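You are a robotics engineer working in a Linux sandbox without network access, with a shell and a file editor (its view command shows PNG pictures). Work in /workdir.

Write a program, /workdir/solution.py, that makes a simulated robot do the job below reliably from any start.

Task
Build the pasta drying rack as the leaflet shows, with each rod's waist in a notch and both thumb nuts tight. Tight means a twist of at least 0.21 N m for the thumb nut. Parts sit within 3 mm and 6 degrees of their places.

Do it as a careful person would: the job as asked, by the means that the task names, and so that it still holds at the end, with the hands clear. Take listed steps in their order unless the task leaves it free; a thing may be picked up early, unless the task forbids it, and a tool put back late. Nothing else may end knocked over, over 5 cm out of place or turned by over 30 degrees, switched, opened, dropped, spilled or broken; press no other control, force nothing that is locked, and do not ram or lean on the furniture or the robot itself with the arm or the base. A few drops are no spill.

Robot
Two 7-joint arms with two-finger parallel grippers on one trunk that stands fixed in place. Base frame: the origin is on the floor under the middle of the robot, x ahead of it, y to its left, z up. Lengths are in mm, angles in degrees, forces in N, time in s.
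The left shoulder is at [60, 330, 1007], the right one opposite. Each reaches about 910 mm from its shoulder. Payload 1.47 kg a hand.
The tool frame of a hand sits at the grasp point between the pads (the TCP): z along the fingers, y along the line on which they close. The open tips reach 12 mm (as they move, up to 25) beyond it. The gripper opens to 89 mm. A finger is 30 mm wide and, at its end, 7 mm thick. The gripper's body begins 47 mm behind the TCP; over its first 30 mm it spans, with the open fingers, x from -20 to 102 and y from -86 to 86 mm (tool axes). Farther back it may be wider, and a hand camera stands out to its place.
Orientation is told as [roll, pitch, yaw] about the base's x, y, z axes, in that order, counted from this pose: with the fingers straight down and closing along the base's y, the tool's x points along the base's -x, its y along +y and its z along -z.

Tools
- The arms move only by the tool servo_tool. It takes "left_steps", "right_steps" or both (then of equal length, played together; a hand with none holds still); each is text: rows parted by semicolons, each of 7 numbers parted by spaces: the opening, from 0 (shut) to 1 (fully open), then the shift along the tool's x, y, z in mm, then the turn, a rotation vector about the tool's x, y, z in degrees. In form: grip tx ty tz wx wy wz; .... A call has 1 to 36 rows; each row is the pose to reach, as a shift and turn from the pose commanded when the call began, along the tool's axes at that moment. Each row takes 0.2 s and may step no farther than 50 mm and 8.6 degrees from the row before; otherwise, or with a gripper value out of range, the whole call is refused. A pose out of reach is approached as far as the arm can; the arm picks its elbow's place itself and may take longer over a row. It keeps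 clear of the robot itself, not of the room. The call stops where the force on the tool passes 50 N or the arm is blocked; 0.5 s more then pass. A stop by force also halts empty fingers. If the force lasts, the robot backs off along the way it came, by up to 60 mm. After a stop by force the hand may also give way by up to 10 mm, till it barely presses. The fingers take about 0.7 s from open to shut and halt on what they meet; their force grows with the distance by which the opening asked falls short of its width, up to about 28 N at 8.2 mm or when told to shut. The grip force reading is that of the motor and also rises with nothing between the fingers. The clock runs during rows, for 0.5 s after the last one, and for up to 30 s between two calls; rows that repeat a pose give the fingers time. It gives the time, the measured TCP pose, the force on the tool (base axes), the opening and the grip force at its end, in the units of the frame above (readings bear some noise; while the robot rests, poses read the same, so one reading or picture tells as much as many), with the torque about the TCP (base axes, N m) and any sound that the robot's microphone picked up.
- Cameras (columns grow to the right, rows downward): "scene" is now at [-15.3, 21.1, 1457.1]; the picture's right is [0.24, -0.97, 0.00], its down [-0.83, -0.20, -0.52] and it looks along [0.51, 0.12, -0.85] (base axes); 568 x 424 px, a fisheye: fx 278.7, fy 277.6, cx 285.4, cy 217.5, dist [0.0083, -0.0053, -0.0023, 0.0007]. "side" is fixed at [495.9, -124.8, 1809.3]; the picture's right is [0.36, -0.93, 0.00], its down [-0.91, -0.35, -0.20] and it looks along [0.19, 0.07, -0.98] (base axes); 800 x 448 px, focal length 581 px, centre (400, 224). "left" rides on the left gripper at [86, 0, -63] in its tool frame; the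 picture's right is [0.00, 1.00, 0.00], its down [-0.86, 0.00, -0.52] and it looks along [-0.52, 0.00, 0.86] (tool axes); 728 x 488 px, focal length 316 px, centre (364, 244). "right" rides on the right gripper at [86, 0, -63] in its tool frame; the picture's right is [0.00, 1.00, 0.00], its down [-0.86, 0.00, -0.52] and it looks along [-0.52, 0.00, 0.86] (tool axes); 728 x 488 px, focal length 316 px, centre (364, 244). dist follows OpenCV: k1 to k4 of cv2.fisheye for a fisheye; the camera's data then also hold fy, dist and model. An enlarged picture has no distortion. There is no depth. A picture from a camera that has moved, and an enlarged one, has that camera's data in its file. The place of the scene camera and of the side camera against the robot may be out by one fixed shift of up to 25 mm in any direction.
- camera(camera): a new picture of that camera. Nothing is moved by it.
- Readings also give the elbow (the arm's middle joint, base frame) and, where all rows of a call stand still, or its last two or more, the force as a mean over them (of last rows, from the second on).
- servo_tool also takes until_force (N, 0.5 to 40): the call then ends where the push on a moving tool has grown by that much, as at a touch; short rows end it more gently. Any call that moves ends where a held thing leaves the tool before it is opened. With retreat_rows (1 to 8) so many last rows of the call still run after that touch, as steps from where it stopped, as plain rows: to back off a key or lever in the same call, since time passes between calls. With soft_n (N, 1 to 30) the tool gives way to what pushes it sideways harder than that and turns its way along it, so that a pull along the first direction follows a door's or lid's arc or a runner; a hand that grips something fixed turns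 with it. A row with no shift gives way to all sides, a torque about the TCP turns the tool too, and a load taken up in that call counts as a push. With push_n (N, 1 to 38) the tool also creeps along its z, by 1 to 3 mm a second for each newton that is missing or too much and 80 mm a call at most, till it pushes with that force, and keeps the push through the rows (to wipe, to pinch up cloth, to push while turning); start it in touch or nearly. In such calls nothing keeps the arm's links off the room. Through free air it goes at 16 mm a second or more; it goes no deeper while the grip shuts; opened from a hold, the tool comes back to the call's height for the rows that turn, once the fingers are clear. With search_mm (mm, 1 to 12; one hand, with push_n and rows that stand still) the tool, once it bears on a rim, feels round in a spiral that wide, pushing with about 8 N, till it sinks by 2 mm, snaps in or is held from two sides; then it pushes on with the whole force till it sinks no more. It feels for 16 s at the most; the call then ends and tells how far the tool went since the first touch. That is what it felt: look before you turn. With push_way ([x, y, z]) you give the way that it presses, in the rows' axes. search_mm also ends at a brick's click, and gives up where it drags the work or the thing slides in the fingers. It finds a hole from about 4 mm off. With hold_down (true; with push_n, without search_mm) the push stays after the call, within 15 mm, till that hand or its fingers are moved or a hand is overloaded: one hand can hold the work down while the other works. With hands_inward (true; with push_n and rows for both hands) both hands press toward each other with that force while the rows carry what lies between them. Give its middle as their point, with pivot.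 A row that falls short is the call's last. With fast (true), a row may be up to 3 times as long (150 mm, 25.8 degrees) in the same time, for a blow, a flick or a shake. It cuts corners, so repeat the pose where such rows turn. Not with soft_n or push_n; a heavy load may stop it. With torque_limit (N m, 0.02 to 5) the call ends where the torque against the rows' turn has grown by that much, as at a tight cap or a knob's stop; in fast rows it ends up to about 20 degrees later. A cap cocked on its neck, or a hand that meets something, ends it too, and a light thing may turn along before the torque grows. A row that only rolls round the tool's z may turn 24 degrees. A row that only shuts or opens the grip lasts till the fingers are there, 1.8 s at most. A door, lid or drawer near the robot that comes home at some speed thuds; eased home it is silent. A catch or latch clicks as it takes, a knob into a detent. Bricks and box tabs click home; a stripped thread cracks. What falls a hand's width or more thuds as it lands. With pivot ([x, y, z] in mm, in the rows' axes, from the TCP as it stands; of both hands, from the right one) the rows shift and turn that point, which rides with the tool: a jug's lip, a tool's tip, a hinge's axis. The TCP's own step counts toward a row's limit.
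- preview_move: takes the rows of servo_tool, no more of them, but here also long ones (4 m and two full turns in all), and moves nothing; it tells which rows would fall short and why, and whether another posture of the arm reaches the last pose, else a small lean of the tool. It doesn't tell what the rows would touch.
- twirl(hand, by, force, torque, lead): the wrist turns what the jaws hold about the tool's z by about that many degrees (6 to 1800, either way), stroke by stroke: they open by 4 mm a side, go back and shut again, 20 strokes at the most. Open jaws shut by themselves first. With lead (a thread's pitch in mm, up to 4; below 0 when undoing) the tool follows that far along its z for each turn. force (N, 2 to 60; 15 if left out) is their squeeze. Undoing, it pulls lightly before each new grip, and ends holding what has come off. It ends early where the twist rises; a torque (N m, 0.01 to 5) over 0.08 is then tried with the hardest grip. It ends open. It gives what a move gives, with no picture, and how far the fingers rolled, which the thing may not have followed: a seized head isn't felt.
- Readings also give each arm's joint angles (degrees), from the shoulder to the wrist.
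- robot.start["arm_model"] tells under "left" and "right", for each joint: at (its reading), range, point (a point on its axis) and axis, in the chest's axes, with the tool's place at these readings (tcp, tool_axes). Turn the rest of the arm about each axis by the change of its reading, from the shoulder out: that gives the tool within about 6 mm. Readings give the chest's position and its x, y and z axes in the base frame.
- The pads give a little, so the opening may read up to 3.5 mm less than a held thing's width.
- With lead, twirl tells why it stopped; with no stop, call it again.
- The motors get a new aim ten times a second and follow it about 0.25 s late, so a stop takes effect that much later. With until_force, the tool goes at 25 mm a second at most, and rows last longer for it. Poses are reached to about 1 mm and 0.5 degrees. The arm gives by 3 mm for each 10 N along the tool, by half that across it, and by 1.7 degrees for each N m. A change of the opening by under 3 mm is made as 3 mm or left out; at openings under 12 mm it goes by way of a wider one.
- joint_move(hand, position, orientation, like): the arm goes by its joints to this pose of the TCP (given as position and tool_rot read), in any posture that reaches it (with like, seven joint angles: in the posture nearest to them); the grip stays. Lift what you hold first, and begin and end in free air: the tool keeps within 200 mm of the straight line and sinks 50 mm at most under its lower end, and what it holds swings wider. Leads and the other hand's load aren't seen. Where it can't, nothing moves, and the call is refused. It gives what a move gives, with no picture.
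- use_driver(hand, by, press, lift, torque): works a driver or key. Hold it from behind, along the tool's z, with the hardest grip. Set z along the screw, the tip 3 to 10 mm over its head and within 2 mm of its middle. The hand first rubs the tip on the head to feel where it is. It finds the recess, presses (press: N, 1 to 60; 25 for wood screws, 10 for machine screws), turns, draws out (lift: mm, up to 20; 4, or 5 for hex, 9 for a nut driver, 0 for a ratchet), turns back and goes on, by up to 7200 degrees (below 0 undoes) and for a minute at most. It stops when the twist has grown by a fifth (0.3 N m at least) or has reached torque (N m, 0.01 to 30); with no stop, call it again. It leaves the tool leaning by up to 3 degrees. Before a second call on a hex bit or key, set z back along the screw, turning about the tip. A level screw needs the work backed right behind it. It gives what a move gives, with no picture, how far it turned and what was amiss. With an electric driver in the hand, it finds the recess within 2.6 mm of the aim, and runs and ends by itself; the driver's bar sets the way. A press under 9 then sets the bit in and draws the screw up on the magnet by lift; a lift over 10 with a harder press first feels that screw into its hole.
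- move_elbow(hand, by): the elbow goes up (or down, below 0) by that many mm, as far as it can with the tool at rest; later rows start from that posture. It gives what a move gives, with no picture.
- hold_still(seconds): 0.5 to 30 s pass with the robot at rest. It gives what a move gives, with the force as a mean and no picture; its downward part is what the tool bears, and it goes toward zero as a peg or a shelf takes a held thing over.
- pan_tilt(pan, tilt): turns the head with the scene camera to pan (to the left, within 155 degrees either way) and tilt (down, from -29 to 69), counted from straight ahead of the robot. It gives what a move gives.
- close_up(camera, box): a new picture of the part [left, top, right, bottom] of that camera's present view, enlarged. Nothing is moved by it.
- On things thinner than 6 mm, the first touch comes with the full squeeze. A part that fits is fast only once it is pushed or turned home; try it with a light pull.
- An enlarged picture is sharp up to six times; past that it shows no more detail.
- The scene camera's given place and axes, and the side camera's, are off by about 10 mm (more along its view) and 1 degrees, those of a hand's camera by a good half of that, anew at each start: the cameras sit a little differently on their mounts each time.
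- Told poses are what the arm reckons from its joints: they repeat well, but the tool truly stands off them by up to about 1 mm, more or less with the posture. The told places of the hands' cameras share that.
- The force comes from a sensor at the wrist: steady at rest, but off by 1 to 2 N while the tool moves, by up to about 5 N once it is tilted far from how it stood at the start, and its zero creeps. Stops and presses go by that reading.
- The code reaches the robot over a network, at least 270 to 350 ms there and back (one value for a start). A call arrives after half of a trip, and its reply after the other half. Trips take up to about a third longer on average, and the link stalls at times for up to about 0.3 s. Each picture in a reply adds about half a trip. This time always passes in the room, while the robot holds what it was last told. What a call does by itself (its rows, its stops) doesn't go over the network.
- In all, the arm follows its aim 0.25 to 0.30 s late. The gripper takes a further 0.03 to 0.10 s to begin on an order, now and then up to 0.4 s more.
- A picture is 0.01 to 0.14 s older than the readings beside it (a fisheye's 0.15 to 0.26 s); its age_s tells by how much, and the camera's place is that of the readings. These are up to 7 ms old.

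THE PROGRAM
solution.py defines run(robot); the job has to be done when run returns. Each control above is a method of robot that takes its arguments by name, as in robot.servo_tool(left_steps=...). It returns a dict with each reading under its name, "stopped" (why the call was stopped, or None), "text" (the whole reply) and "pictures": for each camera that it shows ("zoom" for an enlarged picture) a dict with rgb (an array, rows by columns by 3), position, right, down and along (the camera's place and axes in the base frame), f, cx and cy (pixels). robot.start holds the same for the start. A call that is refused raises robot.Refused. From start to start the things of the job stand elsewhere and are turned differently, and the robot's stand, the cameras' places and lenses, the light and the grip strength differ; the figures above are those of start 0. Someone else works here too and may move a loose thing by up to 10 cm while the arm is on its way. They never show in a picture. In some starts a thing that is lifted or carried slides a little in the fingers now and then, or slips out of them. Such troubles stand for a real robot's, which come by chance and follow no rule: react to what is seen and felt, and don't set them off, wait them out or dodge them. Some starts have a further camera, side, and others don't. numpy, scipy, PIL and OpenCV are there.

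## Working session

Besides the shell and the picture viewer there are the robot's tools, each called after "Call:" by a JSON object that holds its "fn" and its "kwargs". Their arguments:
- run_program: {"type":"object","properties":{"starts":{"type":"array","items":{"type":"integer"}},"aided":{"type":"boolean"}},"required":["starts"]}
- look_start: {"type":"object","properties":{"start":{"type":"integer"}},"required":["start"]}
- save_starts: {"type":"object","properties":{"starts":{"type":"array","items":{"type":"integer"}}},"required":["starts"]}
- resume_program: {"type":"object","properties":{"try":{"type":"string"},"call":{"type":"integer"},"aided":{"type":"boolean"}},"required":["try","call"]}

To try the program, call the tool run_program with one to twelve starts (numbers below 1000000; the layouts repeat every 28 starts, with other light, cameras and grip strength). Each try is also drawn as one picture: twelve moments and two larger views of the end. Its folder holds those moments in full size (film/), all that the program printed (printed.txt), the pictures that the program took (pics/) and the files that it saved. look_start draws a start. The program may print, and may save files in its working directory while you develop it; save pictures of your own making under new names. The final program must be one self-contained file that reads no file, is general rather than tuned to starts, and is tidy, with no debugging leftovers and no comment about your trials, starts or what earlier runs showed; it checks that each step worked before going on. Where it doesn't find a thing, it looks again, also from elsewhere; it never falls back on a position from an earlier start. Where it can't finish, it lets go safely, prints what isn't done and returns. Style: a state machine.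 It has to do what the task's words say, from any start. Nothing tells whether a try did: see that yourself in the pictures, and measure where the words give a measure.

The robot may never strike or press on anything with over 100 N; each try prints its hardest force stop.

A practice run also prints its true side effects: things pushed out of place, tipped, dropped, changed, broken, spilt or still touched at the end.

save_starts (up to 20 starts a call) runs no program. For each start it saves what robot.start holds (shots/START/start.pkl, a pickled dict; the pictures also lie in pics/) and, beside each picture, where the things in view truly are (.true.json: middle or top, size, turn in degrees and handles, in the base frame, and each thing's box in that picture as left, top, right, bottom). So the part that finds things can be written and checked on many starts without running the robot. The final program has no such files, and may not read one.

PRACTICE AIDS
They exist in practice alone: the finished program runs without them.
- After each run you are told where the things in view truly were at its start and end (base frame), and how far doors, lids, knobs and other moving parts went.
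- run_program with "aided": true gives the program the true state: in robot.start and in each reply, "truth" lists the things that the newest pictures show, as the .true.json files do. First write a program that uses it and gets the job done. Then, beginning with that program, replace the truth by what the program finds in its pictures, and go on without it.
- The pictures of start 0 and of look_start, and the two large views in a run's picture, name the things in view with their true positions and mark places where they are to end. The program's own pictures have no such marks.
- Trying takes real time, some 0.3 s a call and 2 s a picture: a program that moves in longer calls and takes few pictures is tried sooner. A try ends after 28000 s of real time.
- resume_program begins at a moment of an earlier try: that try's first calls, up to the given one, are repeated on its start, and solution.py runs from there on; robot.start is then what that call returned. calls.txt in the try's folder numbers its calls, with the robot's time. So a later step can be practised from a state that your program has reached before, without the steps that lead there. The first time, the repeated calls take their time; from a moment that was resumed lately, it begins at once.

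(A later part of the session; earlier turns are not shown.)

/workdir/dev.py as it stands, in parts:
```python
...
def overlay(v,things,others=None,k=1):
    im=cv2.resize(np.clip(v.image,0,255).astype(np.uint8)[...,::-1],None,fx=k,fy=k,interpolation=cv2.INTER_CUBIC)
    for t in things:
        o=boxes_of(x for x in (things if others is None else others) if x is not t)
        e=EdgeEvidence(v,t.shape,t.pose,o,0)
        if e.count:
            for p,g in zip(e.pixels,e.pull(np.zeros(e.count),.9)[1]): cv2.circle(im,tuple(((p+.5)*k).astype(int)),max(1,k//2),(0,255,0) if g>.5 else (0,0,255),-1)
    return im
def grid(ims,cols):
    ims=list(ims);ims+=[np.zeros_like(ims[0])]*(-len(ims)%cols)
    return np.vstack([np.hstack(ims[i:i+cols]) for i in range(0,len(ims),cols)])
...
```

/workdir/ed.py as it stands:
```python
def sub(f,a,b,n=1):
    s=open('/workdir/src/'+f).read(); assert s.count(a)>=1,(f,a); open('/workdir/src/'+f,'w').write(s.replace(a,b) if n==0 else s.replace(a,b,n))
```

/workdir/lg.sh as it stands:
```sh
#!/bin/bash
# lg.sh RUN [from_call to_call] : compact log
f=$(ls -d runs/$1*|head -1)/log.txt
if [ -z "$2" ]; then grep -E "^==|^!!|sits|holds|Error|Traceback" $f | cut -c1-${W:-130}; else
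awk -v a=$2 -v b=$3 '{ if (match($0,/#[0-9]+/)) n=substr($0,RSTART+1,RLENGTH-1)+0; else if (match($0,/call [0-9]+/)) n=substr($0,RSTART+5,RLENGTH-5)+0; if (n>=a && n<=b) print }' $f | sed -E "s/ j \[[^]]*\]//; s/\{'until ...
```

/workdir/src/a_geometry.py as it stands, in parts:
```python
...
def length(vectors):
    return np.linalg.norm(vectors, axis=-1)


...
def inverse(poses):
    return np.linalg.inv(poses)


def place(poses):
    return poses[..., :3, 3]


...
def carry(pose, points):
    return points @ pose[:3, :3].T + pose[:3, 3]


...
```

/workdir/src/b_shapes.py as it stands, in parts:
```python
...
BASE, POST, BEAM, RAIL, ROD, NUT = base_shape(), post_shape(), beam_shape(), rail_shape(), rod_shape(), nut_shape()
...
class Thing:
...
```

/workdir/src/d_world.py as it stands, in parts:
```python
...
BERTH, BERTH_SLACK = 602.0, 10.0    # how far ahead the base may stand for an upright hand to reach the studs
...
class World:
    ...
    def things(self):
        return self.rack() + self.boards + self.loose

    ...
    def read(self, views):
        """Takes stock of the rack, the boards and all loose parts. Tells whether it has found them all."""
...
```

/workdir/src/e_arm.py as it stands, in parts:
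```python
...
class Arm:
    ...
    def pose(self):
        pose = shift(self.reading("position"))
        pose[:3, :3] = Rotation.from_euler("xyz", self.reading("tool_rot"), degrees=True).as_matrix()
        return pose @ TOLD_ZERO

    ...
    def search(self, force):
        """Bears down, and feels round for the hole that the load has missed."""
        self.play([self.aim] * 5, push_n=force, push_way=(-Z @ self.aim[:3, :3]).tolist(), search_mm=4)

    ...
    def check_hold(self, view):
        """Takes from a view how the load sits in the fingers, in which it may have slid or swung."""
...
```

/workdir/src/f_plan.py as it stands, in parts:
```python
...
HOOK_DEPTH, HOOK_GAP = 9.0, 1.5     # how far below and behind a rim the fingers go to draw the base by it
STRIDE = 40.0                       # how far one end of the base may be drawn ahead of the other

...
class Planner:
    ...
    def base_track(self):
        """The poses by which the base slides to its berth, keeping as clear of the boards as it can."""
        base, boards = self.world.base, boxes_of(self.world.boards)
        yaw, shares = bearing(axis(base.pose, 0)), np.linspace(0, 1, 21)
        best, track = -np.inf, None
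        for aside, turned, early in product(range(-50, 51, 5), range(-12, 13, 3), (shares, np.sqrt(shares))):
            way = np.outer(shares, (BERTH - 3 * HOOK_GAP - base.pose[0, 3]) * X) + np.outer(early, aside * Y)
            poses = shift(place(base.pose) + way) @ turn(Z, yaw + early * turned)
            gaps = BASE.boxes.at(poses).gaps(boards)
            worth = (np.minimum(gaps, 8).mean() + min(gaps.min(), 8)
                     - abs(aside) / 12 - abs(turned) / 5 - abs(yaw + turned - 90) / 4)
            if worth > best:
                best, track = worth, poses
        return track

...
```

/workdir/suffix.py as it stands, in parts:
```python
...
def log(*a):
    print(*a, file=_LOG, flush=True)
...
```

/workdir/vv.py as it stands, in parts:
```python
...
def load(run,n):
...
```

```bash
cd /workdir && W=230 ./lg.sh 021_start19 113 180 | grep -v picture
```

```text
== choose call 113 real 0 
== draw_base call 113 real 0 
 #115 servo r n9 [831.6,-138.1,864.8] [0.2,30.0,-173.3] F [-0.1,-0.3,0.0] w 88.8 t182 
 #116 servo r n2 [832.4,-138.4,864.7] [0.2,30.0,-173.3] F [0.0,-0.2,-0.2] w 0.0 t184 
 rack [('base',[0.1,-0.5,-0.2])] like [0.96] base [821.1 -21.3 755.2] 96.66 tips []
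 #119 servo r n3 [832.0,-139.1,818.9] [0.2,30.0,-173.3] F [-0.2,0.0,0.2] w 0.0 t188 
 #120 servo r n2 [832.2,-138.8,819.5] [0.2,30.0,-173.3] F [-0.2,0.0,0.2] w 0.0 t189 
 #121 servo r n2 [831.1,-138.7,819.5] [0.2,30.0,-173.3] F [-0.3,-0.3,0.1] w 0.0 t190 
 #122 servo r n8 uf8 [831.4,-138.3,789.3] [0.2,30.0,-173.3] F [0.2,-0.1,0.1] w 0.0 t192 
 #123 servo r n6 [776.4,-139.8,794.8] [-0.1,30.8,172.8] F [5.6,-1.2,3.0] w 0.0 t195 
 #124 servo r n5 [773.0,-138.4,820.3] [0.0,30.0,172.9] F [-0.3,-0.1,-0.3] w 0.0 t196 
 #125 servo r n3 [772.3,-137.6,850.1] [-0.1,30.1,172.4] F [-0.1,0.0,-0.3] w 0.0 t198 
 #127 servo r n5 [742.1,-22.3,935.3] [-0.1,30.1,172.4] F [-0.4,0.2,-0.3] w 0.0 t200 
 #131 servo r n4 [626.1,-8.1,908.4] [-0.1,30.2,172.4] F [-0.1,0.1,-0.2] w 0.0 t204 
 rack [('base',[-0.3,-2.6,-0.4])] like [0.97] base [791.2 -23.9 755. ] 86.48 tips []
== choose call 133 real 34 
== draw_base call 133 real 34 
 #135 servo r n16 [420.5,-541.3,1059.4] [-0.4,14.8,160.0] F [-0.5,0.1,0.0] w 0.0 t211 
 #137 servo l n17 [795.7,96.0,862.1] [-0.6,29.7,176.5] F [-0.5,0.1,0.0] w 88.8 t216 
 #138 servo l n2 [795.9,96.3,862.6] [-0.6,29.8,176.5] F [-0.5,0.4,0.0] w 0.0 t218 
 rack [('base',[-0.6,0.4,-0.2])] like [0.97] base [790.7 -23.6 754.8] 86.59 tips []
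 #141 servo l n3 [795.1,94.3,818.9] [0.1,30.3,176.8] F [-0.5,0.3,0.1] w 0.0 t221 
 #142 servo l n2 [795.0,94.4,818.8] [0.1,30.2,176.9] F [-0.4,0.3,-0.1] w 0.0 t222 
 #143 servo l n2 [795.0,94.5,818.8] [0.1,30.2,176.4] F [-0.6,0.3,-0.1] w 0.0 t224 
 #144 servo l n2 [795.1,94.5,818.8] [0.1,30.2,176.4] F [-0.5,0.4,-0.1] w 0.0 t225 
 #145 servo l n2 [794.0,94.9,819.0] [0.1,30.2,176.4] F [-0.5,0.3,0.0] w 0.0 t226 
 #146 servo l n8 uf8 [794.2,94.0,789.3] [0.1,29.8,176.3] F [-0.5,0.4,0.0] w 0.0 t229 
 #147 servo l n6 [748.3,94.4,794.5] [0.2,30.8,-171.2] F [3.4,1.3,3.8] w 0.0 t231 
 #148 servo l n5 [744.8,93.1,819.7] [0.0,30.1,-171.3] F [-0.4,0.4,0.0] w 0.0 t233 
 #149 servo l n3 [745.3,93.6,848.9] [0.1,30.1,-171.3] F [-0.4,0.4,-0.2] w 0.0 t234 
 #151 servo l n5 [721.9,-32.1,936.4] [0.0,30.1,-171.3] F [-0.1,0.4,0.0] w 0.0 t236 
 #155 servo l n4 [606.4,-49.5,910.9] [0.0,30.1,-171.3] F [-0.1,0.4,0.1] w 0.0 t241 
 rack [('base',[-0.3,0.8,-0.9])] like [0.95] base [765.8 -21.9 754.1] 94.97 tips []
== choose call 157 real 84 
== draw_base call 157 real 84 
 #159 servo l n17 [420.4,540.9,1059.3] [0.1,14.9,-160.2] F [-0.3,0.3,0.1] w 0.0 t247 
 #161 servo r n19 [856.7,-44.2,853.3] [-0.2,45.8,-175.4] F [-0.1,-0.4,0.0] w 0.0 t253 
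 #162 servo r n2 [856.6,-44.0,852.8] [-0.2,45.8,-175.4] F [0.0,-0.3,-0.3] w 88.8 t254 
 rack [('base',[-0.4,-0.1,-0.0])] like [0.99] base [765.5 -22.1 754.1] 94.94 tips []
 #165 servo r n3 [856.1,-44.5,808.9] [0.0,46.1,-174.7] F [0.3,-0.7,-0.1] w 88.8 t258 
 #166 servo r n8 uf8 [856.4,-44.6,779.5] [0.0,46.2,-174.7] F [0.0,-0.4,-0.1] w 88.8 t260 
 #167 servo r n21 [692.3,-49.4,783.8] [-0.5,35.0,-178.7] F [7.0,-0.6,4.2] w 88.8 t265 
 #168 servo r n5 [687.5,-49.1,807.4] [0.0,34.0,-178.0] F [0.0,-0.4,0.0] w 88.8 t267 
 #169 servo r n3 [687.8,-48.7,838.3] [0.0,34.0,-178.0] F [-0.1,-0.4,0.0] w 88.8 t269 
 #171 servo r n6 [537.9,-30.4,929.5] [0.0,34.0,-178.0] F [0.4,-0.4,0.1] w 88.8 t271 
 #175 servo r n5 [423.5,21.7,890.3] [0.0,34.0,-178.0] F [0.2,-0.8,0.3] w 88.8 t275 
 rack [('base',[9.6,-0.0,0.7])] like [0.96] base [607.1 -22. 754.7] 91.31 tips []
== choose call 177 real 133 
== pick call 177 real 133 right post -> left post g8
```

```bash
cd /workdir && python3 - <<'EOF'
from ed import sub
sub('f_plan.py','(BERTH - 3 * HOOK_GAP - base.pose[0, 3])','(BERTH - HOOK_LAG - base.pose[0, 3])')
sub('f_plan.py','STRIDE = 40.0 ','HOOK_LAG = 8.0                      # how far the base stays behind the fingers, as the arm gives\nSTRIDE = 40.0 ')
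EOF
W=170 ./lg.sh 019_start26 | tail -42
```

```text
    sits rod 4 True [ 0.7 -0.3  1. ] 178.6
    holds rod 4 True like 0.86
    sits rod 5 True [ 0.4 -0.   1. ] 179.1
    holds rod 5 True like 0.84
    sits rod 6 True [-0.3  0.   0.8] 179.0
    holds rod 6 True like 0.84
    sits rod 7 True [ 0.3 -0.1  0.5] 179.1
    holds rod 7 True like 0.85
    sits rod 8 True [0.7 0.5 0.6] 178.6
    holds rod 8 True like 0.84
== choose call 864 real 1765 
== pick call 864 real 1765 right rail -> rail g3
== insert call 879 real 1786 
    sits rail True [ 0.4  0.1 -0. ] 0.3
== release call 906 real 1836 
    sits rail True [0.3 0.1 0.1] 0.1
    holds rail True like 0.89
== choose call 910 real 1843 
== pick call 910 real 1843 right nut -> right nut g0
!! SETBACK the nut is not where it was seen
== recover call 923 real 1861 
== survey call 923 real 1861 
    sits rail True [ 0.1  0.3 -0.3] 0.3
    holds rail True like 0.88
== choose call 947 real 1897 
== pick call 947 real 1897 right nut -> right nut g0
!! SETBACK the nut is not where it was seen
== recover call 955 real 1911 
== survey call 955 real 1911 
    sits rail True [0.  0.1 0.3] 0.2
    holds rail True like 0.89
== choose call 979 real 1946 
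== pick call 979 real 1946 right nut -> right nut g0
!! SETBACK the nut is not where it was seen
== recover call 987 real 1962 
== survey call 987 real 1962 
    sits rail True [-0.   0.1  0.1] 0.2
    holds rail True like 0.88
== choose call 1012 real 1997 
== pick call 1012 real 1997 right nut -> right nut g0
!! SETBACK the nut is not where it was seen
== recover call 1020 real 2013 
```

```bash
cd /workdir && W=200 ./lg.sh 019_start26 910 956 | grep -v -E "servo|rod|sits|holds"; cat t24.py; python3 - <<'EOF'
from vv import *
v,W,a,d=load('019_start26',919)
for t in d['truth']:
    if 'nut' in t['name']: print(t)
EOF
```

```text
 #910 picture right
== choose call 910 real 1843 
== pick call 910 real 1843 right nut -> right nut g0
 #911 preview right hand would fall short: row 21,22 (row 21: joint 7 at its end (1 is at the shoulder); short by 9.0 mm and 89.0 degrees; another posture of the arm reaches the last pose)
 #912 preview right hand would fall short: row 19,20 (row 19: joint 7 at its end (1 is at the shoulder); short by 10.0 mm and 88.0 degrees; another posture of the arm reaches the last pose)
 #913 preview right hand would fall short: row 15,16,17,18 (row 15: joint 7 at its end (1 is at the shoulder); short by 8.0 mm and 94.0 degrees; another posture of the arm reaches the last pose)
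 #917 joint r n1 [419.8,-540.0,1059.6] [0.0,15.0,160.1] F [-0.3,0.2,0.2] w 41.9 t1474 
 #923 picture right
 relocate nut [-0.7 -0.2 -0.2] [ 569.8 -700.3 749.9] x[ 1. -0. -0.001] z[0.001 0. 1. ] like 0.14
!! SETBACK the nut is not where it was seen
== recover call 923 real 1861 
== survey call 923 real 1861 
 #929 picture right
 #933 picture right
 #937 picture right
 #943 picture left
 #947 picture left
 base [ 607.5 -243. 752.3] x[0.009 1. 0. ] z[-0.001 -0. 1. ] like 0.76
 frame board [ 724. -562.9 746. ] x[ 0.999 -0.053 -0. ] z[0. 0. 1.] like 0.93
 nut [ 570.4 -700. 749.7] x[ 1. -0. -0.] z[0. 0. 1.] like 0.92
 nut [ 790.4 -733.4 747.5] x[ 1. 0. -0.] z[-0. 0. -1.] like 0.87
== choose call 947 real 1897 
== pick call 947 real 1897 right nut -> right nut g0
 #955 picture right
 relocate nut [-0.5 -0.2 -0.1] [ 569.9 -700.3 749.5] x[ 1. -0. -0.001] z[0.001 0. 1. ] like 0.37
!! SETBACK the nut is not where it was seen
== recover call 955 real 1911 
== survey call 955 real 1911 
from vv import *
ims=[]
for n in map(int,sys.argv[2:]):
    v,W,a,d=load(sys.argv[1],n)
    t=a.held or min((t for t in W.things() if t.shape is NUT),key=lambda t:length(place(t.pose)-place(a.pose())))
    tr=min((t for t in d['truth'] if 'nut' in t['name']),key=lambda t:length(t['centre']-place(a.pose())))
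    print(n,'true',carry(inverse(a.pose()),np.array(tr['centre'])+(0,0,2)).round(1),tr['tilt'],tr['yaw'],'believed',place(inverse(a.pose())@t.pose).round(1),a.reading('gripper_width'))
    v.image*=1.4
    c=v.project(place(t.pose)).astype(int);ims.append(overlay(v,[t],[],3)[(c[1]-64)*3:(c[1]+64)*3,(c[0]-64)*3:(c[0]+64)*3])
cv2.imwrite('v/o.png',grid(ims,4))Traceback (most recent call last):
  File "<stdin>", line 2, in <module>
  File "/workdir/vv.py", line 5, in load
    d=pickle.load(open(glob.glob(f'/workdir/runs/{run}*')[0]+'/v%04d.pkl'%n,'rb'))
                  ~~~~^^^^^^^^^^^^^^^^^^^^^^^^^^^^^^^^^^^^^^^^^^^^^^^^^^^^^^^^^^^
FileNotFoundError: [Errno 2] No such file or directory: '/workdir/runs/019_start26/v0919.pkl'
```

```bash
cd /workdir && python3 t24.py 019_start26 923 955 987 1020 && cp v/o.png v/o2.png && python3 vv.py 019_start26 923 955 && python3 - <<'EOF'
import cv2,numpy as np
a=cv2.imread('/workdir/v/o.png');b=cv2.imread('/workdir/v/o2.png')
b=cv2.resize(b,(a.shape[1],b.shape[0]*a.shape[1]//b.shape[1]));cv2.imwrite('/workdir/v/o.png',np.vstack([a,b]))
EOF
```

```text
923 true [ 0.2  0.7 94.2] 0 161.0 believed [ 0.1  0.2 94.1] 39.2
955 true [ 0.1  0.7 93.9] 0 161.0 believed [ 0.   0.3 94.2] 38.9
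987 true [-0.1  1.1 92.8] 0 161.0 believed [-0.1  0.2 93.4] 38.9
1020 true [-0.6  0.9 92.3] 0 161.0 believed [-0.1  0.4 94. ] 39.6
```

View /workdir/v/o.png

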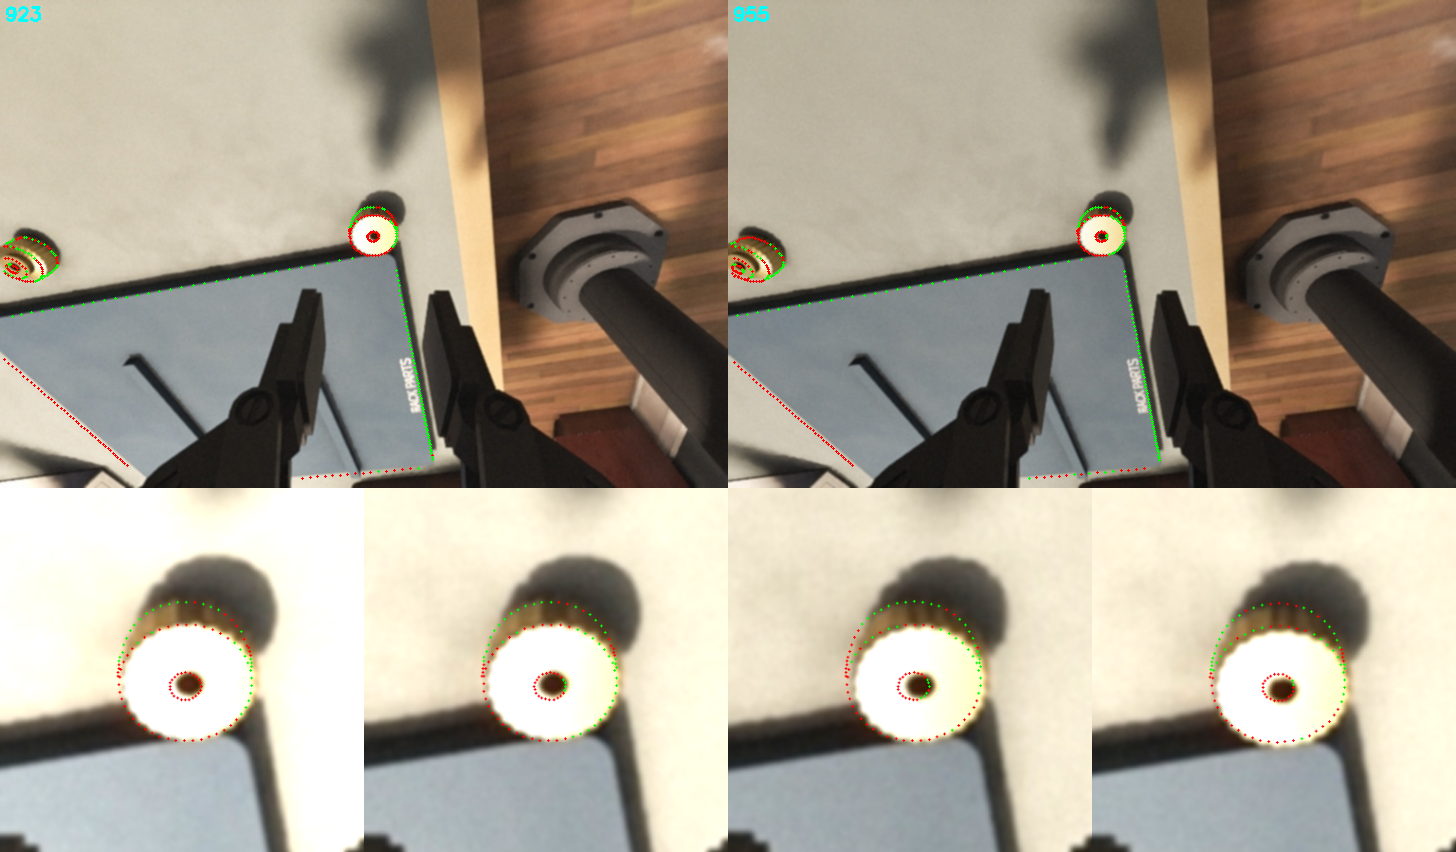

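```bash
cd /workdir && W=190 ./lg.sh 019_start10 | grep -v -E "sits|holds" | tail -62
```

```text
== release call 378 real 926 
== choose call 382 real 932 
== pick call 382 real 932 left rod -> rod 6 g3
!! SETBACK the rod slipped out of the fingers
== recover call 398 real 958 
== survey call 400 real 961 
== choose call 425 real 1002 
== pick call 425 real 1002 left rod -> rod 6 g4
== insert call 440 real 1031 
== release call 452 real 1055 
== choose call 456 real 1062 
== pick call 456 real 1062 left rod -> rod 7 g4
== insert call 469 real 1081 
== release call 483 real 1109 
== choose call 487 real 1116 
== pick call 487 real 1116 left rod -> rod 8 g3
== insert call 502 real 1136 
== release call 516 real 1162 
== choose call 520 real 1170 
== inspect call 520 real 1170 
== choose call 528 real 1180 
== pick call 528 real 1180 right rail -> rail g3
== insert call 546 real 1207 
== release call 576 real 1262 
== choose call 580 real 1270 
== pick call 580 real 1271 right nut -> [ 700. -520.  762.] x[1. 0. 0.] z[0. 0. 1.] g117
== set_down call 594 real 1295 
!! SETBACK the nut does not show in the fingers as it should
== recover call 598 real 1308 
== set_down call 598 real 1308 
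!! SETBACK the nut does not show in the fingers as it should
== recover call 600 real 1311 
== survey call 606 real 1340 
== choose call 632 real 1386 
== pick call 632 real 1386 right nut -> right nut g0
!! SETBACK the nut is not where it was seen
== recover call 643 real 1411 
== survey call 645 real 1415 
== choose call 669 real 1458 
== pick call 669 real 1458 right nut -> right nut g0
== insert call 684 real 1490 
== tighten call 704 real 1551 
== choose call 713 real 1862 
== pick call 713 real 1867 right nut -> [ 620. -540.  762.] x[1. 0. 0.] z[0. 0. 1.] g78
== set_down call 726 real 1887 
!! SETBACK the nut does not show in the fingers as it should
== recover call 730 real 1899 
== set_down call 730 real 1899 
!! SETBACK the nut does not show in the fingers as it should
== recover call 732 real 1903 
== survey call 737 real 1919 
== choose call 761 real 1952 
== pick call 761 real 1952 right nut -> left nut g0
== insert call 776 real 1978 
== tighten call 797 real 2026 
!! SETBACK the left nut did not run down tight
== recover call 806 real 2363 
== survey call 808 real 2366 
== choose call 832 real 2403 
== regrip call 832 real 2403 
!! SETBACK the left arm finds no place to look from
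== recover call 832 real 2403 
```

```bash
cd /workdir && W=200 ./lg.sh 019_start10 580 606 | grep -v -E "rod|sits|holds"; W=200 ./lg.sh 019_start10 632 644 | grep -E "relocate|nut"; W=200 ./lg.sh 019_start10 713 732 | grep -E "relocate|hold|pict"; W=330 ./lg.sh 019_start10 790 808; python3 t24.py 019_start10 598 600 643 730 732 806
```

```text
 #580 picture right
== choose call 580 real 1270 
== pick call 580 real 1271 right nut -> [ 700. -520. 762.] x[1. 0. 0.] z[0. 0. 1.] g117
 #582 servo r n24 [713.5,-453.9,902.1] [-17.4,43.9,171.7] F [0.0,0.2,0.5] w 42.2 t955 
 #583 servo r n5 [776.0,-557.7,829.3] [-31.2,33.3,150.5] F [0.1,0.1,0.1] w 42.2 t957 
 #584 servo r n2 [776.0,-557.6,830.0] [-31.2,33.4,150.5] F [0.0,0.4,0.2] w 39.1 t958 
 #585 servo r n2 [776.0,-557.5,829.9] [-31.2,33.4,150.0] F [-0.1,0.0,0.3] w 39.1 t960 
 #587 picture right
 relocate nut [-0.7 -1.2 0.4] [ 830.5 -533.5 754.7] x[-0.122 0.886 0.447] z[ 0.061 -0.443 0.895] like 0.88
 #588 servo r n3 [805.7,-550.5,798.4] [-31.1,33.3,152.8] F [-0.1,0.1,0.1] w 39.1 t963 
 #590 picture right
 relocate nut [0.1 0.2 0.1] [ 830.6 -533.3 754.8] x[-0.138 0.884 0.446] z[ 0.069 -0.441 0.895] like 0.90
 #591 servo r n2 [808.1,-550.0,795.5] [-31.1,33.3,153.5] F [-0.2,0.4,0.2] w 39.1 t967 
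 #592 servo r n7 uf4 [826.1,-543.6,777.1] [-31.1,33.3,153.5] F [-0.2,0.3,0.3] w 39.1 t969 
 #593 servo r n2 [826.1,-543.9,777.3] [-31.1,33.4,153.5] F [0.2,-0.3,0.9] w 25.8 t971 
 #594 servo r n4 [825.5,-543.3,806.8] [-31.1,33.3,153.5] F [0.1,0.0,-0.2] w 25.8 t972 
== set_down call 594 real 1295 
 #596 servo r n20 [692.3,-507.7,816.6] [-0.1,45.0,119.9] F [-0.1,0.2,-0.2] w 25.8 t978 
 #598 picture right
 hold change [0. 0. 0.] [ 0. -0. 0.] like 0.21 0.25 0.26
!! SETBACK the nut does not show in the fingers as it should
== recover call 598 real 1308 
== set_down call 598 real 1308 
 #600 picture right
 hold change [0. 0. 0.] [ 0. -0. 0.] like 0.19 0.21 0.24
!! SETBACK the nut does not show in the fingers as it should
== recover call 600 real 1311 
 #601 move_ r n1 [692.4,-507.5,816.4] [-0.2,45.0,119.9] F [0.1,0.3,-0.3] w 25.8 t985 
 #603 servo r n18 [660.3,-599.5,900.6] [-31.0,33.5,153.8] F [-0.3,0.2,-0.4] w 25.8 t990 
 #604 servo r n35 uf4 [660.3,-600.3,776.7] [-30.9,33.5,153.8] F [0.2,0.2,0.9] w 25.8 t997 stopped in row 29 (right hand): the force on the tool changed by as much as was asked; the commanded pose now 
 #605 servo r n2 [660.6,-599.9,777.2] [-30.9,33.5,153.8] F [0.5,0.9,1.6] w 46.0 t999 
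 #606 servo r n7 [614.5,-617.5,826.8] [-30.9,33.5,153.8] F [0.1,0.3,0.2] w 46.0 t1001 
== survey call 606 real 1340 
 nut [ 664.2 -583.6 750.7] x[1. 0. 0.] z[-0. 0. 1.] like 0.94
 nut [ 536.3 -468.9 753. ] x[-0. -0. 1.] z[-0.996 -0.095 -0. ] like 0.83
== pick call 632 real 1386 right nut -> right nut g0
 relocate nut [ 0. 0.7 -0.6] [ 664.2 -582.9 750.1] x[1. 0. 0.001] z[-0.001 0.002 1. ] like 0.89
 relocate nut [-0. 0.2 -0.3] [ 664.2 -582.7 749.8] x[1. 0. 0.001] z[-0.001 0.003 1. ] like 0.39
!! SETBACK the nut is not where it was seen
 #713 picture right
 holds right nut True like 0.85
 #718 picture right
 relocate nut [-0.2 0.6 -0. ] [ 534.6 -469.1 749.3] x[ 0.783 -0.096 0.614] z[-0.61 0.075 0.789] like 0.70
 #721 picture right
 relocate nut [-0.1 -0.2 -0.1] [ 534.5 -469.3 749.2] x[ 0.786 -0.075 0.614] z[-0.611 0.058 0.789] like 0.65
 #730 picture right
 hold change [0. 0. 0.] [ 0. -0. 0.] like 0.23 0.28 0.29
 #732 picture right
 hold change [0. 0. 0.] [ 0. -0. 0.] like 0.23 0.27 0.28
 #790 servo r n2 [601.8,15.1,1023.8] [-0.3,0.3,-179.3] F [0.5,0.6,0.1] w 27.4 t1472 
 #791 servo r n4 uf3 [602.5,15.3,1021.3] [-0.2,0.3,-179.3] F [0.7,0.4,0.1] w 25.8 t1474 stopped in row 3 (right hand): the force on the tool changed by as much as was asked; the commanded pose now lies on the row's lin 
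 #792 servo r n2 [601.2,19.3,1025.2] [0.3,0.3,-179.3] F [0.6,0.6,-0.2] w 25.8 t1475 
 #793 servo r n2 [601.3,19.0,1025.5] [0.2,0.3,-179.3] F [0.5,0.5,-0.3] w 25.8 t1477 
 #794 servo r n2 [601.2,20.0,1025.4] [-0.3,0.3,-179.8] F [0.5,0.5,-0.2] w 25.8 t1478 
 #795 servo r n2 [601.3,19.9,1025.4] [-0.3,0.3,-179.8] F [0.6,0.5,-0.1] w 25.8 t1479 
 #796 servo r n2 [602.4,19.8,1025.9] [0.3,-0.2,-179.3] F [0.5,0.7,0.1] w 25.8 t1481 
 #797 servo r n4 uf3 [602.0,19.8,1019.5] [0.3,-0.2,-179.3] F [0.4,1.3,1.0] w 25.8 t1482 stopped in row 4 (right hand): the force on the tool changed by as much as was asked; the commanded pose now lies on the row's lin 
== tighten call 797 real 2026 
 #798 twirl r n1 [601.7,20.4,1016.8] [0.3,0.1,60.0] F [0.3,0.6,0.3] w 39.1 t1546 ['fingers rolled: 1020.0','strokes: 7']
 #799 servo r n2 [601.8,19.4,1011.5] [0.3,0.1,60.0] F [0.3,0.5,0.6] w 39.1 t1547 
 #800 twirl r n1 [602.6,20.1,1008.9] [0.5,-0.3,50.0] F [0.0,0.4,0.4] w 38.8 t1607 ['fingers rolled: 910.0','strokes: 6']
 #801 servo r n2 [601.7,19.2,1012.2] [0.2,0.1,50.0] F [-0.1,0.4,0.3] w 38.8 t1608 
 #802 twirl r n1 [602.9,20.1,1010.0] [-0.2,-0.4,-154.0] F [0.5,0.5,0.5] w 39.1 t1642 the twist at the wrist rose to the torque asked for ['fingers rolled: 245.0','strokes: 4','stopped: the twist at the wrist rose to the torque asked for']
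 #803 servo r n2 [601.9,19.1,1011.8] [0.0,0.0,-154.0] F [0.4,0.6,0.5] w 39.1 t1644 
 #804 servo r n5 [601.2,19.7,1049.2] [0.0,0.0,-154.0] F [0.6,0.6,0.5] w 39.1 t1646 
 #806 picture right
 sits left nut True [1.2 0.8 4.1] 0.8
 holds left nut True like 0.86
!! SETBACK the left nut did not run down tight
== recover call 806 real 2363 
 #807 servo r n2 [601.2,19.5,1049.4] [0.0,0.0,-154.0] F [0.4,0.4,0.5] w 45.2 t1649 
 #808 servo r n4 [599.7,18.5,1076.7] [0.0,0.0,-154.0] F [0.1,0.2,0.6] w 45.2 t1651 
== survey call 808 real 2366 
598 true [-14.6   0.4  23. ] 1 -173.0 believed [-6.7  0.  27.9] 25.8
600 true [-14.5   0.4  22.9] 1 -173.0 believed [-6.7  0.  27.8] 25.8
643 true [52.8 20.6 49.3] 0 -118.0 believed [-0.3  0.3 48.9] 39.1
730 true [16.8 -1.1 17.7] 52 -12.0 believed [11.9  0.  22.4] 26.2
732 true [16.7 -1.1 17.6] 52 -12.0 believed [11.9  0.  22.3] 26.2
806 true [ 0.8 -0.1 56.4] 0 -88.0 believed [ 0.3  0.1 58.7] 39.1
```

View /workdir/v/o.png

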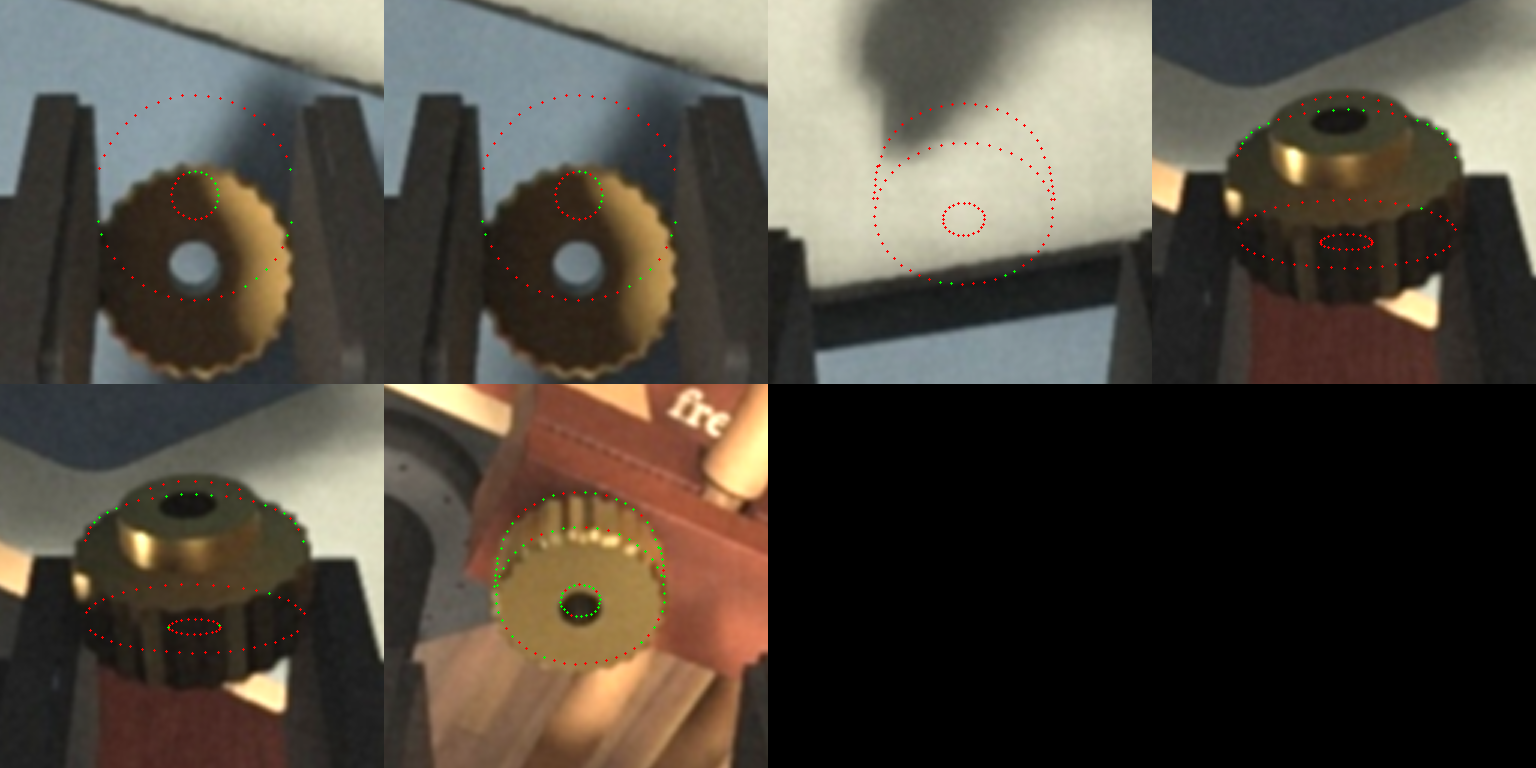

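```bash
cd /workdir && for r in 019_start26 019_start10; do grep -B22 "keeps sliding" runs/$r/log.txt | grep -E "hold change|SETBACK|insert" | cut -c1-110; done; cat t22.py | head -30; grep -h "hold change" runs/019_start10/log.txt | cut -c1-90 | head -50
```

```text
== insert call 329 real 764 
    hold change [-0.  0.  2.] [ 0.  -4.1 -0.3] like 0.72 1.02 1.07
    hold change [-0.4  0.1 -2.8] [-0.   4.8  0.2] like 0.72 1.02 1.0
    hold change [-0.   0.1 -2.6] [-0.   3.6  0.2] like 0.76 1.03 1.03
!! SETBACK the rod keeps sliding in the fingers
== insert call 461 real 1016 
    hold change [-1.2  0.3 -3.3] [0.  3.8 0.2] like 0.74 1.0 0.99
    hold change [-0.   0.  -0.3] [ 0.   1.3 -0. ] like 0.76 1.03 0.99
    hold change [ 0.1 -0.   0.9] [-0.  -3.6  0. ] like 0.75 0.94 1.02
!! SETBACK the rod keeps sliding in the fingers
== insert call 608 real 1268 
    hold change [0.  0.2 2.3] [ 0.  -4.6 -0. ] like 0.75 1.04 1.11
    hold change [-0.3 -0.2 -3.5] [-0.   4.8 -0.2] like 0.73 1.03 0.98
    hold change [0.  0.2 3.5] [ 0.  -5.2  0.2] like 0.75 1.04 1.11
!! SETBACK the rod keeps sliding in the fingers
== insert call 175 real 487 
    hold change [-0.1  0.2 -3.1] [0.  4.1 0.1] like 0.73 0.99 1.01
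    hold change [ 0.3 -0.1  2.8] [-0.  -5.6 -0.2] like 0.72 0.99 1.06
    hold change [-0.5  0.1 -2.9] [0.  4.6 0.2] like 0.74 1.0 1.01
!! SETBACK the rod keeps sliding in the fingers
from vv import *
vs=[load('015',n) for n in (487,490)]
W=vs[0][1];nut=min((t for t in W.loose if t.shape is NUT),key=lambda t:length(place(t.pose)-(662,-639,760)))
print('before',pp(nut.pose))
for views in ([vs[0][0]],[vs[1][0]],[vs[0][0],vs[1][0]]):
    t=Thing(NUT,shift((662,-639,762)));l=relocate(views,t,W.others(nut));print(pp(t.pose),round(l,2))
    t=Thing(NUT,shift((662,-639,762)));l=locate(views,t,W.others(nut));print('  free',pp(t.pose),round(l,2))
h0=shift((0.4,-.1,17.5))@np.diag([1,-1,-1,1.])
ims=[]
for n in (498,502,506,511,516,520,525,529):
    v,W,a,d=load('015',n)
    others=W.others(a.held);pads=a.pose()@shift((fingertip(a.held_width)-6)*Z)
    out=[]
    for fr in ((2,.3,.5,.1,.3,.1),(3,.4,3,.3,3,.3)):
        t=Thing(NUT,a.pose()@h0)
        t.pose=fit([v],[t],fr,others,3,pads)@t.pose
        H=inverse(a.pose())@t.pose
        out.append('%s %s L%.2f'%(place(H).round(1),rotation_vector(H@inverse(h0)).round(1),likeness([v],t,others)))
    tr=min((t for t in d['truth'] if 'nut' in t['name']),key=lambda t:length(t['centre']-place(a.pose())))
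    print(n,*out,'true',carry(inverse(a.pose()),np.array(tr['centre'])+(0,0,2)).round(1))
    c=v.project(place(t.pose)).astype(int);ims.append(overlay(v,[t],[],4)[(c[1]-48)*4:(c[1]+48)*4,(c[0]-48)*4:(c[0]+48)*4])
cv2.imwrite('v/o.png',grid(ims,4))
    hold change [-0.2 -0.1 -0.8] [ 0.1 -0.2  0.1] like 0.68 1.18 0.91
    hold change [0.  0.  0.1] [ 0.  0. -0.] like 0.71 1.15 1.15
    hold change [ 0.  -0.  -0.9] [ 0.1 -0.3  0. ] like 0.63 1.12 1.12
    hold change [0.1 0.  0.1] [ 0.1  0.1 -0. ] like 0.67 1.1 1.06
    hold change [ 0.5 -0.1 -4. ] [ 0.  -4.6  0. ] like 0.63 1.86 2.18
    hold change [-0.2  0.   1.3] [ 0.   1.1 -0. ] like 0.74 2.54 1.81
    hold change [-0.1  0.1 -0.1] [0. 0. 0.] like 0.74 2.54 1.77
    hold change [-0.1  0.2 -3.1] [0.  4.1 0.1] like 0.73 0.99 1.01
    hold change [ 0.3 -0.1  2.8] [-0.  -5.6 -0.2] like 0.72 0.99 1.06
    hold change [-0.5  0.1 -2.9] [0.  4.6 0.2] like 0.74 1.0 1.01
    hold change [-0.2  0.1 -0.5] [0.  0.3 0.1] like 0.76 1.12 1.08
    hold change [-0.2  0.1  2.3] [ 0.  -1.2  0. ] like 0.71 1.05 1.05
    hold change [-0.1  0.2 -0.9] [0.  0.6 0.2] like 0.74 1.06 1.1
    hold change [ 0.1  0.1 -0.6] [0.  0.1 0. ] like 0.73 1.06 1.06
    hold change [-0.   0.4 -0.8] [0.  1.  0.4] like 0.76 1.07 1.1
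    hold change [ 0.  -0.1  0.4] [-0.  -0.6 -0.2] like 0.74 1.05 1.08
    hold change [-0.6 -0.  -1.2] [ 0.   0.6 -0.3] like 0.82 1.11 1.01
    hold change [-0.  0.  2.] [ 0.  -2.9 -0. ] like 0.78 0.96 1.06
    hold change [-1.3  0.3 -1.4] [0.  0.8 0.2] like 0.75 1.08 1.08
    hold change [0.  0.1 3. ] [ 0.  -2.4 -0.1] like 0.78 1.16 1.12
    hold change [-0.2  0.1 -1.6] [0.  0.9 0.1] like 0.78 1.05 0.97
    hold change [-0.  0.  0.] [-0.  -0.1  0. ] like 0.81 1.02 0.96
    hold change [-0.3  0.2 -0.6] [0.  0.4 0.1] like 0.77 1.04 0.96
    hold change [-0.   0.   0.1] [-0.  -0.2  0. ] like 0.76 0.95 0.91
    hold change [-0.7  0.  -0.7] [0.  0.4 0.1] like 0.78 1.05 0.96
    hold change [-0.   0.  -0.1] [0. 0. 0.] like 0.78 1.01 0.94
    hold change [-0.3 -0.1 -0.1] [ 0.  -0.5  0. ] like 0.89 0.84 0.84
    hold change [-0.1  0.   0.5] [0.  0.4 0. ] like 0.84 0.75 0.75
    hold change [0. 0. 0.] [ 0. -0.  0.] like 0.21 0.25 0.26
    hold change [0. 0. 0.] [ 0. -0.  0.] like 0.19 0.21 0.24
    hold change [-0.  0.  0.] [0. 0. 0.] like 0.84 0.72 0.72
    hold change [0. 0. 0.] [ 0. -0.  0.] like 0.23 0.28 0.29
    hold change [0. 0. 0.] [ 0. -0.  0.] like 0.23 0.27 0.28
    hold change [0. 0. 0.] [0. 0. 0.] like 0.82 0.69 0.7
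```

```bash
cd /workdir && grep -B22 "keeps sliding" runs/019_start26/log.txt runs/019_start10/log.txt | grep -B1 "hold change" | grep picture | cut -c1-70; python3 - <<'EOF'
from vv import *
import re
for run in ('019_start26','019_start10'):
    L=open(f'runs/{run}/log.txt').read().split('\n')
    for i,l in enumerate(L):
        if 'keeps sliding' in l:
            ns=[int(re.search(r'#(\d+)',L[j-1]).group(1)) for j in range(i-22,i) if 'hold change' in L[j]]
            for n in ns:
                v,W,a,d=load(run,n)
                tr=min((t for t in d['truth'] if 'rod' in t['name'] and 'board' not in t['name']),key=lambda t:length(t['centre']-place(a.pose())))
                print(run,n,'true',carry(inverse(a.pose()),np.array(tr['centre'])).round(1),tr.get('tilt'),'believed',place(a.hold).round(1),np.degrees(np.arcsin((a.pose()@a.hold)[2,0])).round(1))
EOF
```

```text
runs/019_start26/log.txt-  #338 picture right
runs/019_start26/log.txt-  #342 picture right
runs/019_start26/log.txt-  #346 picture right
runs/019_start26/log.txt-  #470 picture right
runs/019_start26/log.txt-  #474 picture right
runs/019_start26/log.txt-  #478 picture right
runs/019_start26/log.txt-  #616 picture right
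runs/019_start26/log.txt-  #620 picture right
runs/019_start26/log.txt-  #624 picture right
runs/019_start10/log.txt-  #183 picture right
runs/019_start10/log.txt-  #187 picture right
runs/019_start10/log.txt-  #191 picture right
019_start26 338 true [42.2 -0.4 40.5] 1 believed [42.4  0.  39.9] -0.9
019_start26 342 true [42.3  0.2 40.6] 5 believed [43. -0. 38.] -1.1
019_start26 346 true [41.6 -0.5 43.2] 3 believed [41.9 -0.1 40.6] -1.0
019_start26 470 true [41.8  0.1 38.9] 1 believed [42.9  0.  37.6] -1.0
019_start26 474 true [41.7 -0.2 38.9] 2 believed [40.6 -0.3 40.2] -1.3
019_start26 478 true [41.5 -0.3 39.1] 4 believed [40.5 -0.4 40.5] -0.7
019_start26 616 true [43.  -0.8 37.9] 1 believed [43.3  0.  38. ] -0.9
019_start26 620 true [43.8  0.3 37.5] 6 believed [44.1 -0.2 35.9] -1.0
019_start26 624 true [43.4 -0.5 38.1] 1 believed [42.9 -0.  39.1] -1.0
019_start10 183 true [42.2 -0.3 40.1] 3 believed [43.2  0.  38. ] -0.7
019_start10 187 true [42.  -0.  40.6] 1 believed [42.  -0.2 40.8] -0.5
019_start10 191 true [42.2 -0.1 40.5] 4 believed [43.4 -0.1 38.4] -0.6
```

```bash
cd /workdir && cat > t27.py <<'EOF'
from vv import *
ims=[]
for run,n in (('019_start26',616),('019_start10',187)):
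    v,W,a,d=load(run,n)
    for k in (0,1):
        if k: a.check_hold(v)
        t=Thing(ROD,a.pose()@a.hold);a.held.pose=t.pose
        im=overlay(v,[t],[x for x in W.things() if x is not a.held],2);ims.append(im[:,728-190:728+190])
cv2.imwrite('v/o.png',grid(ims,4))
EOF
python3 t27.py
```

```text
(no output)
```

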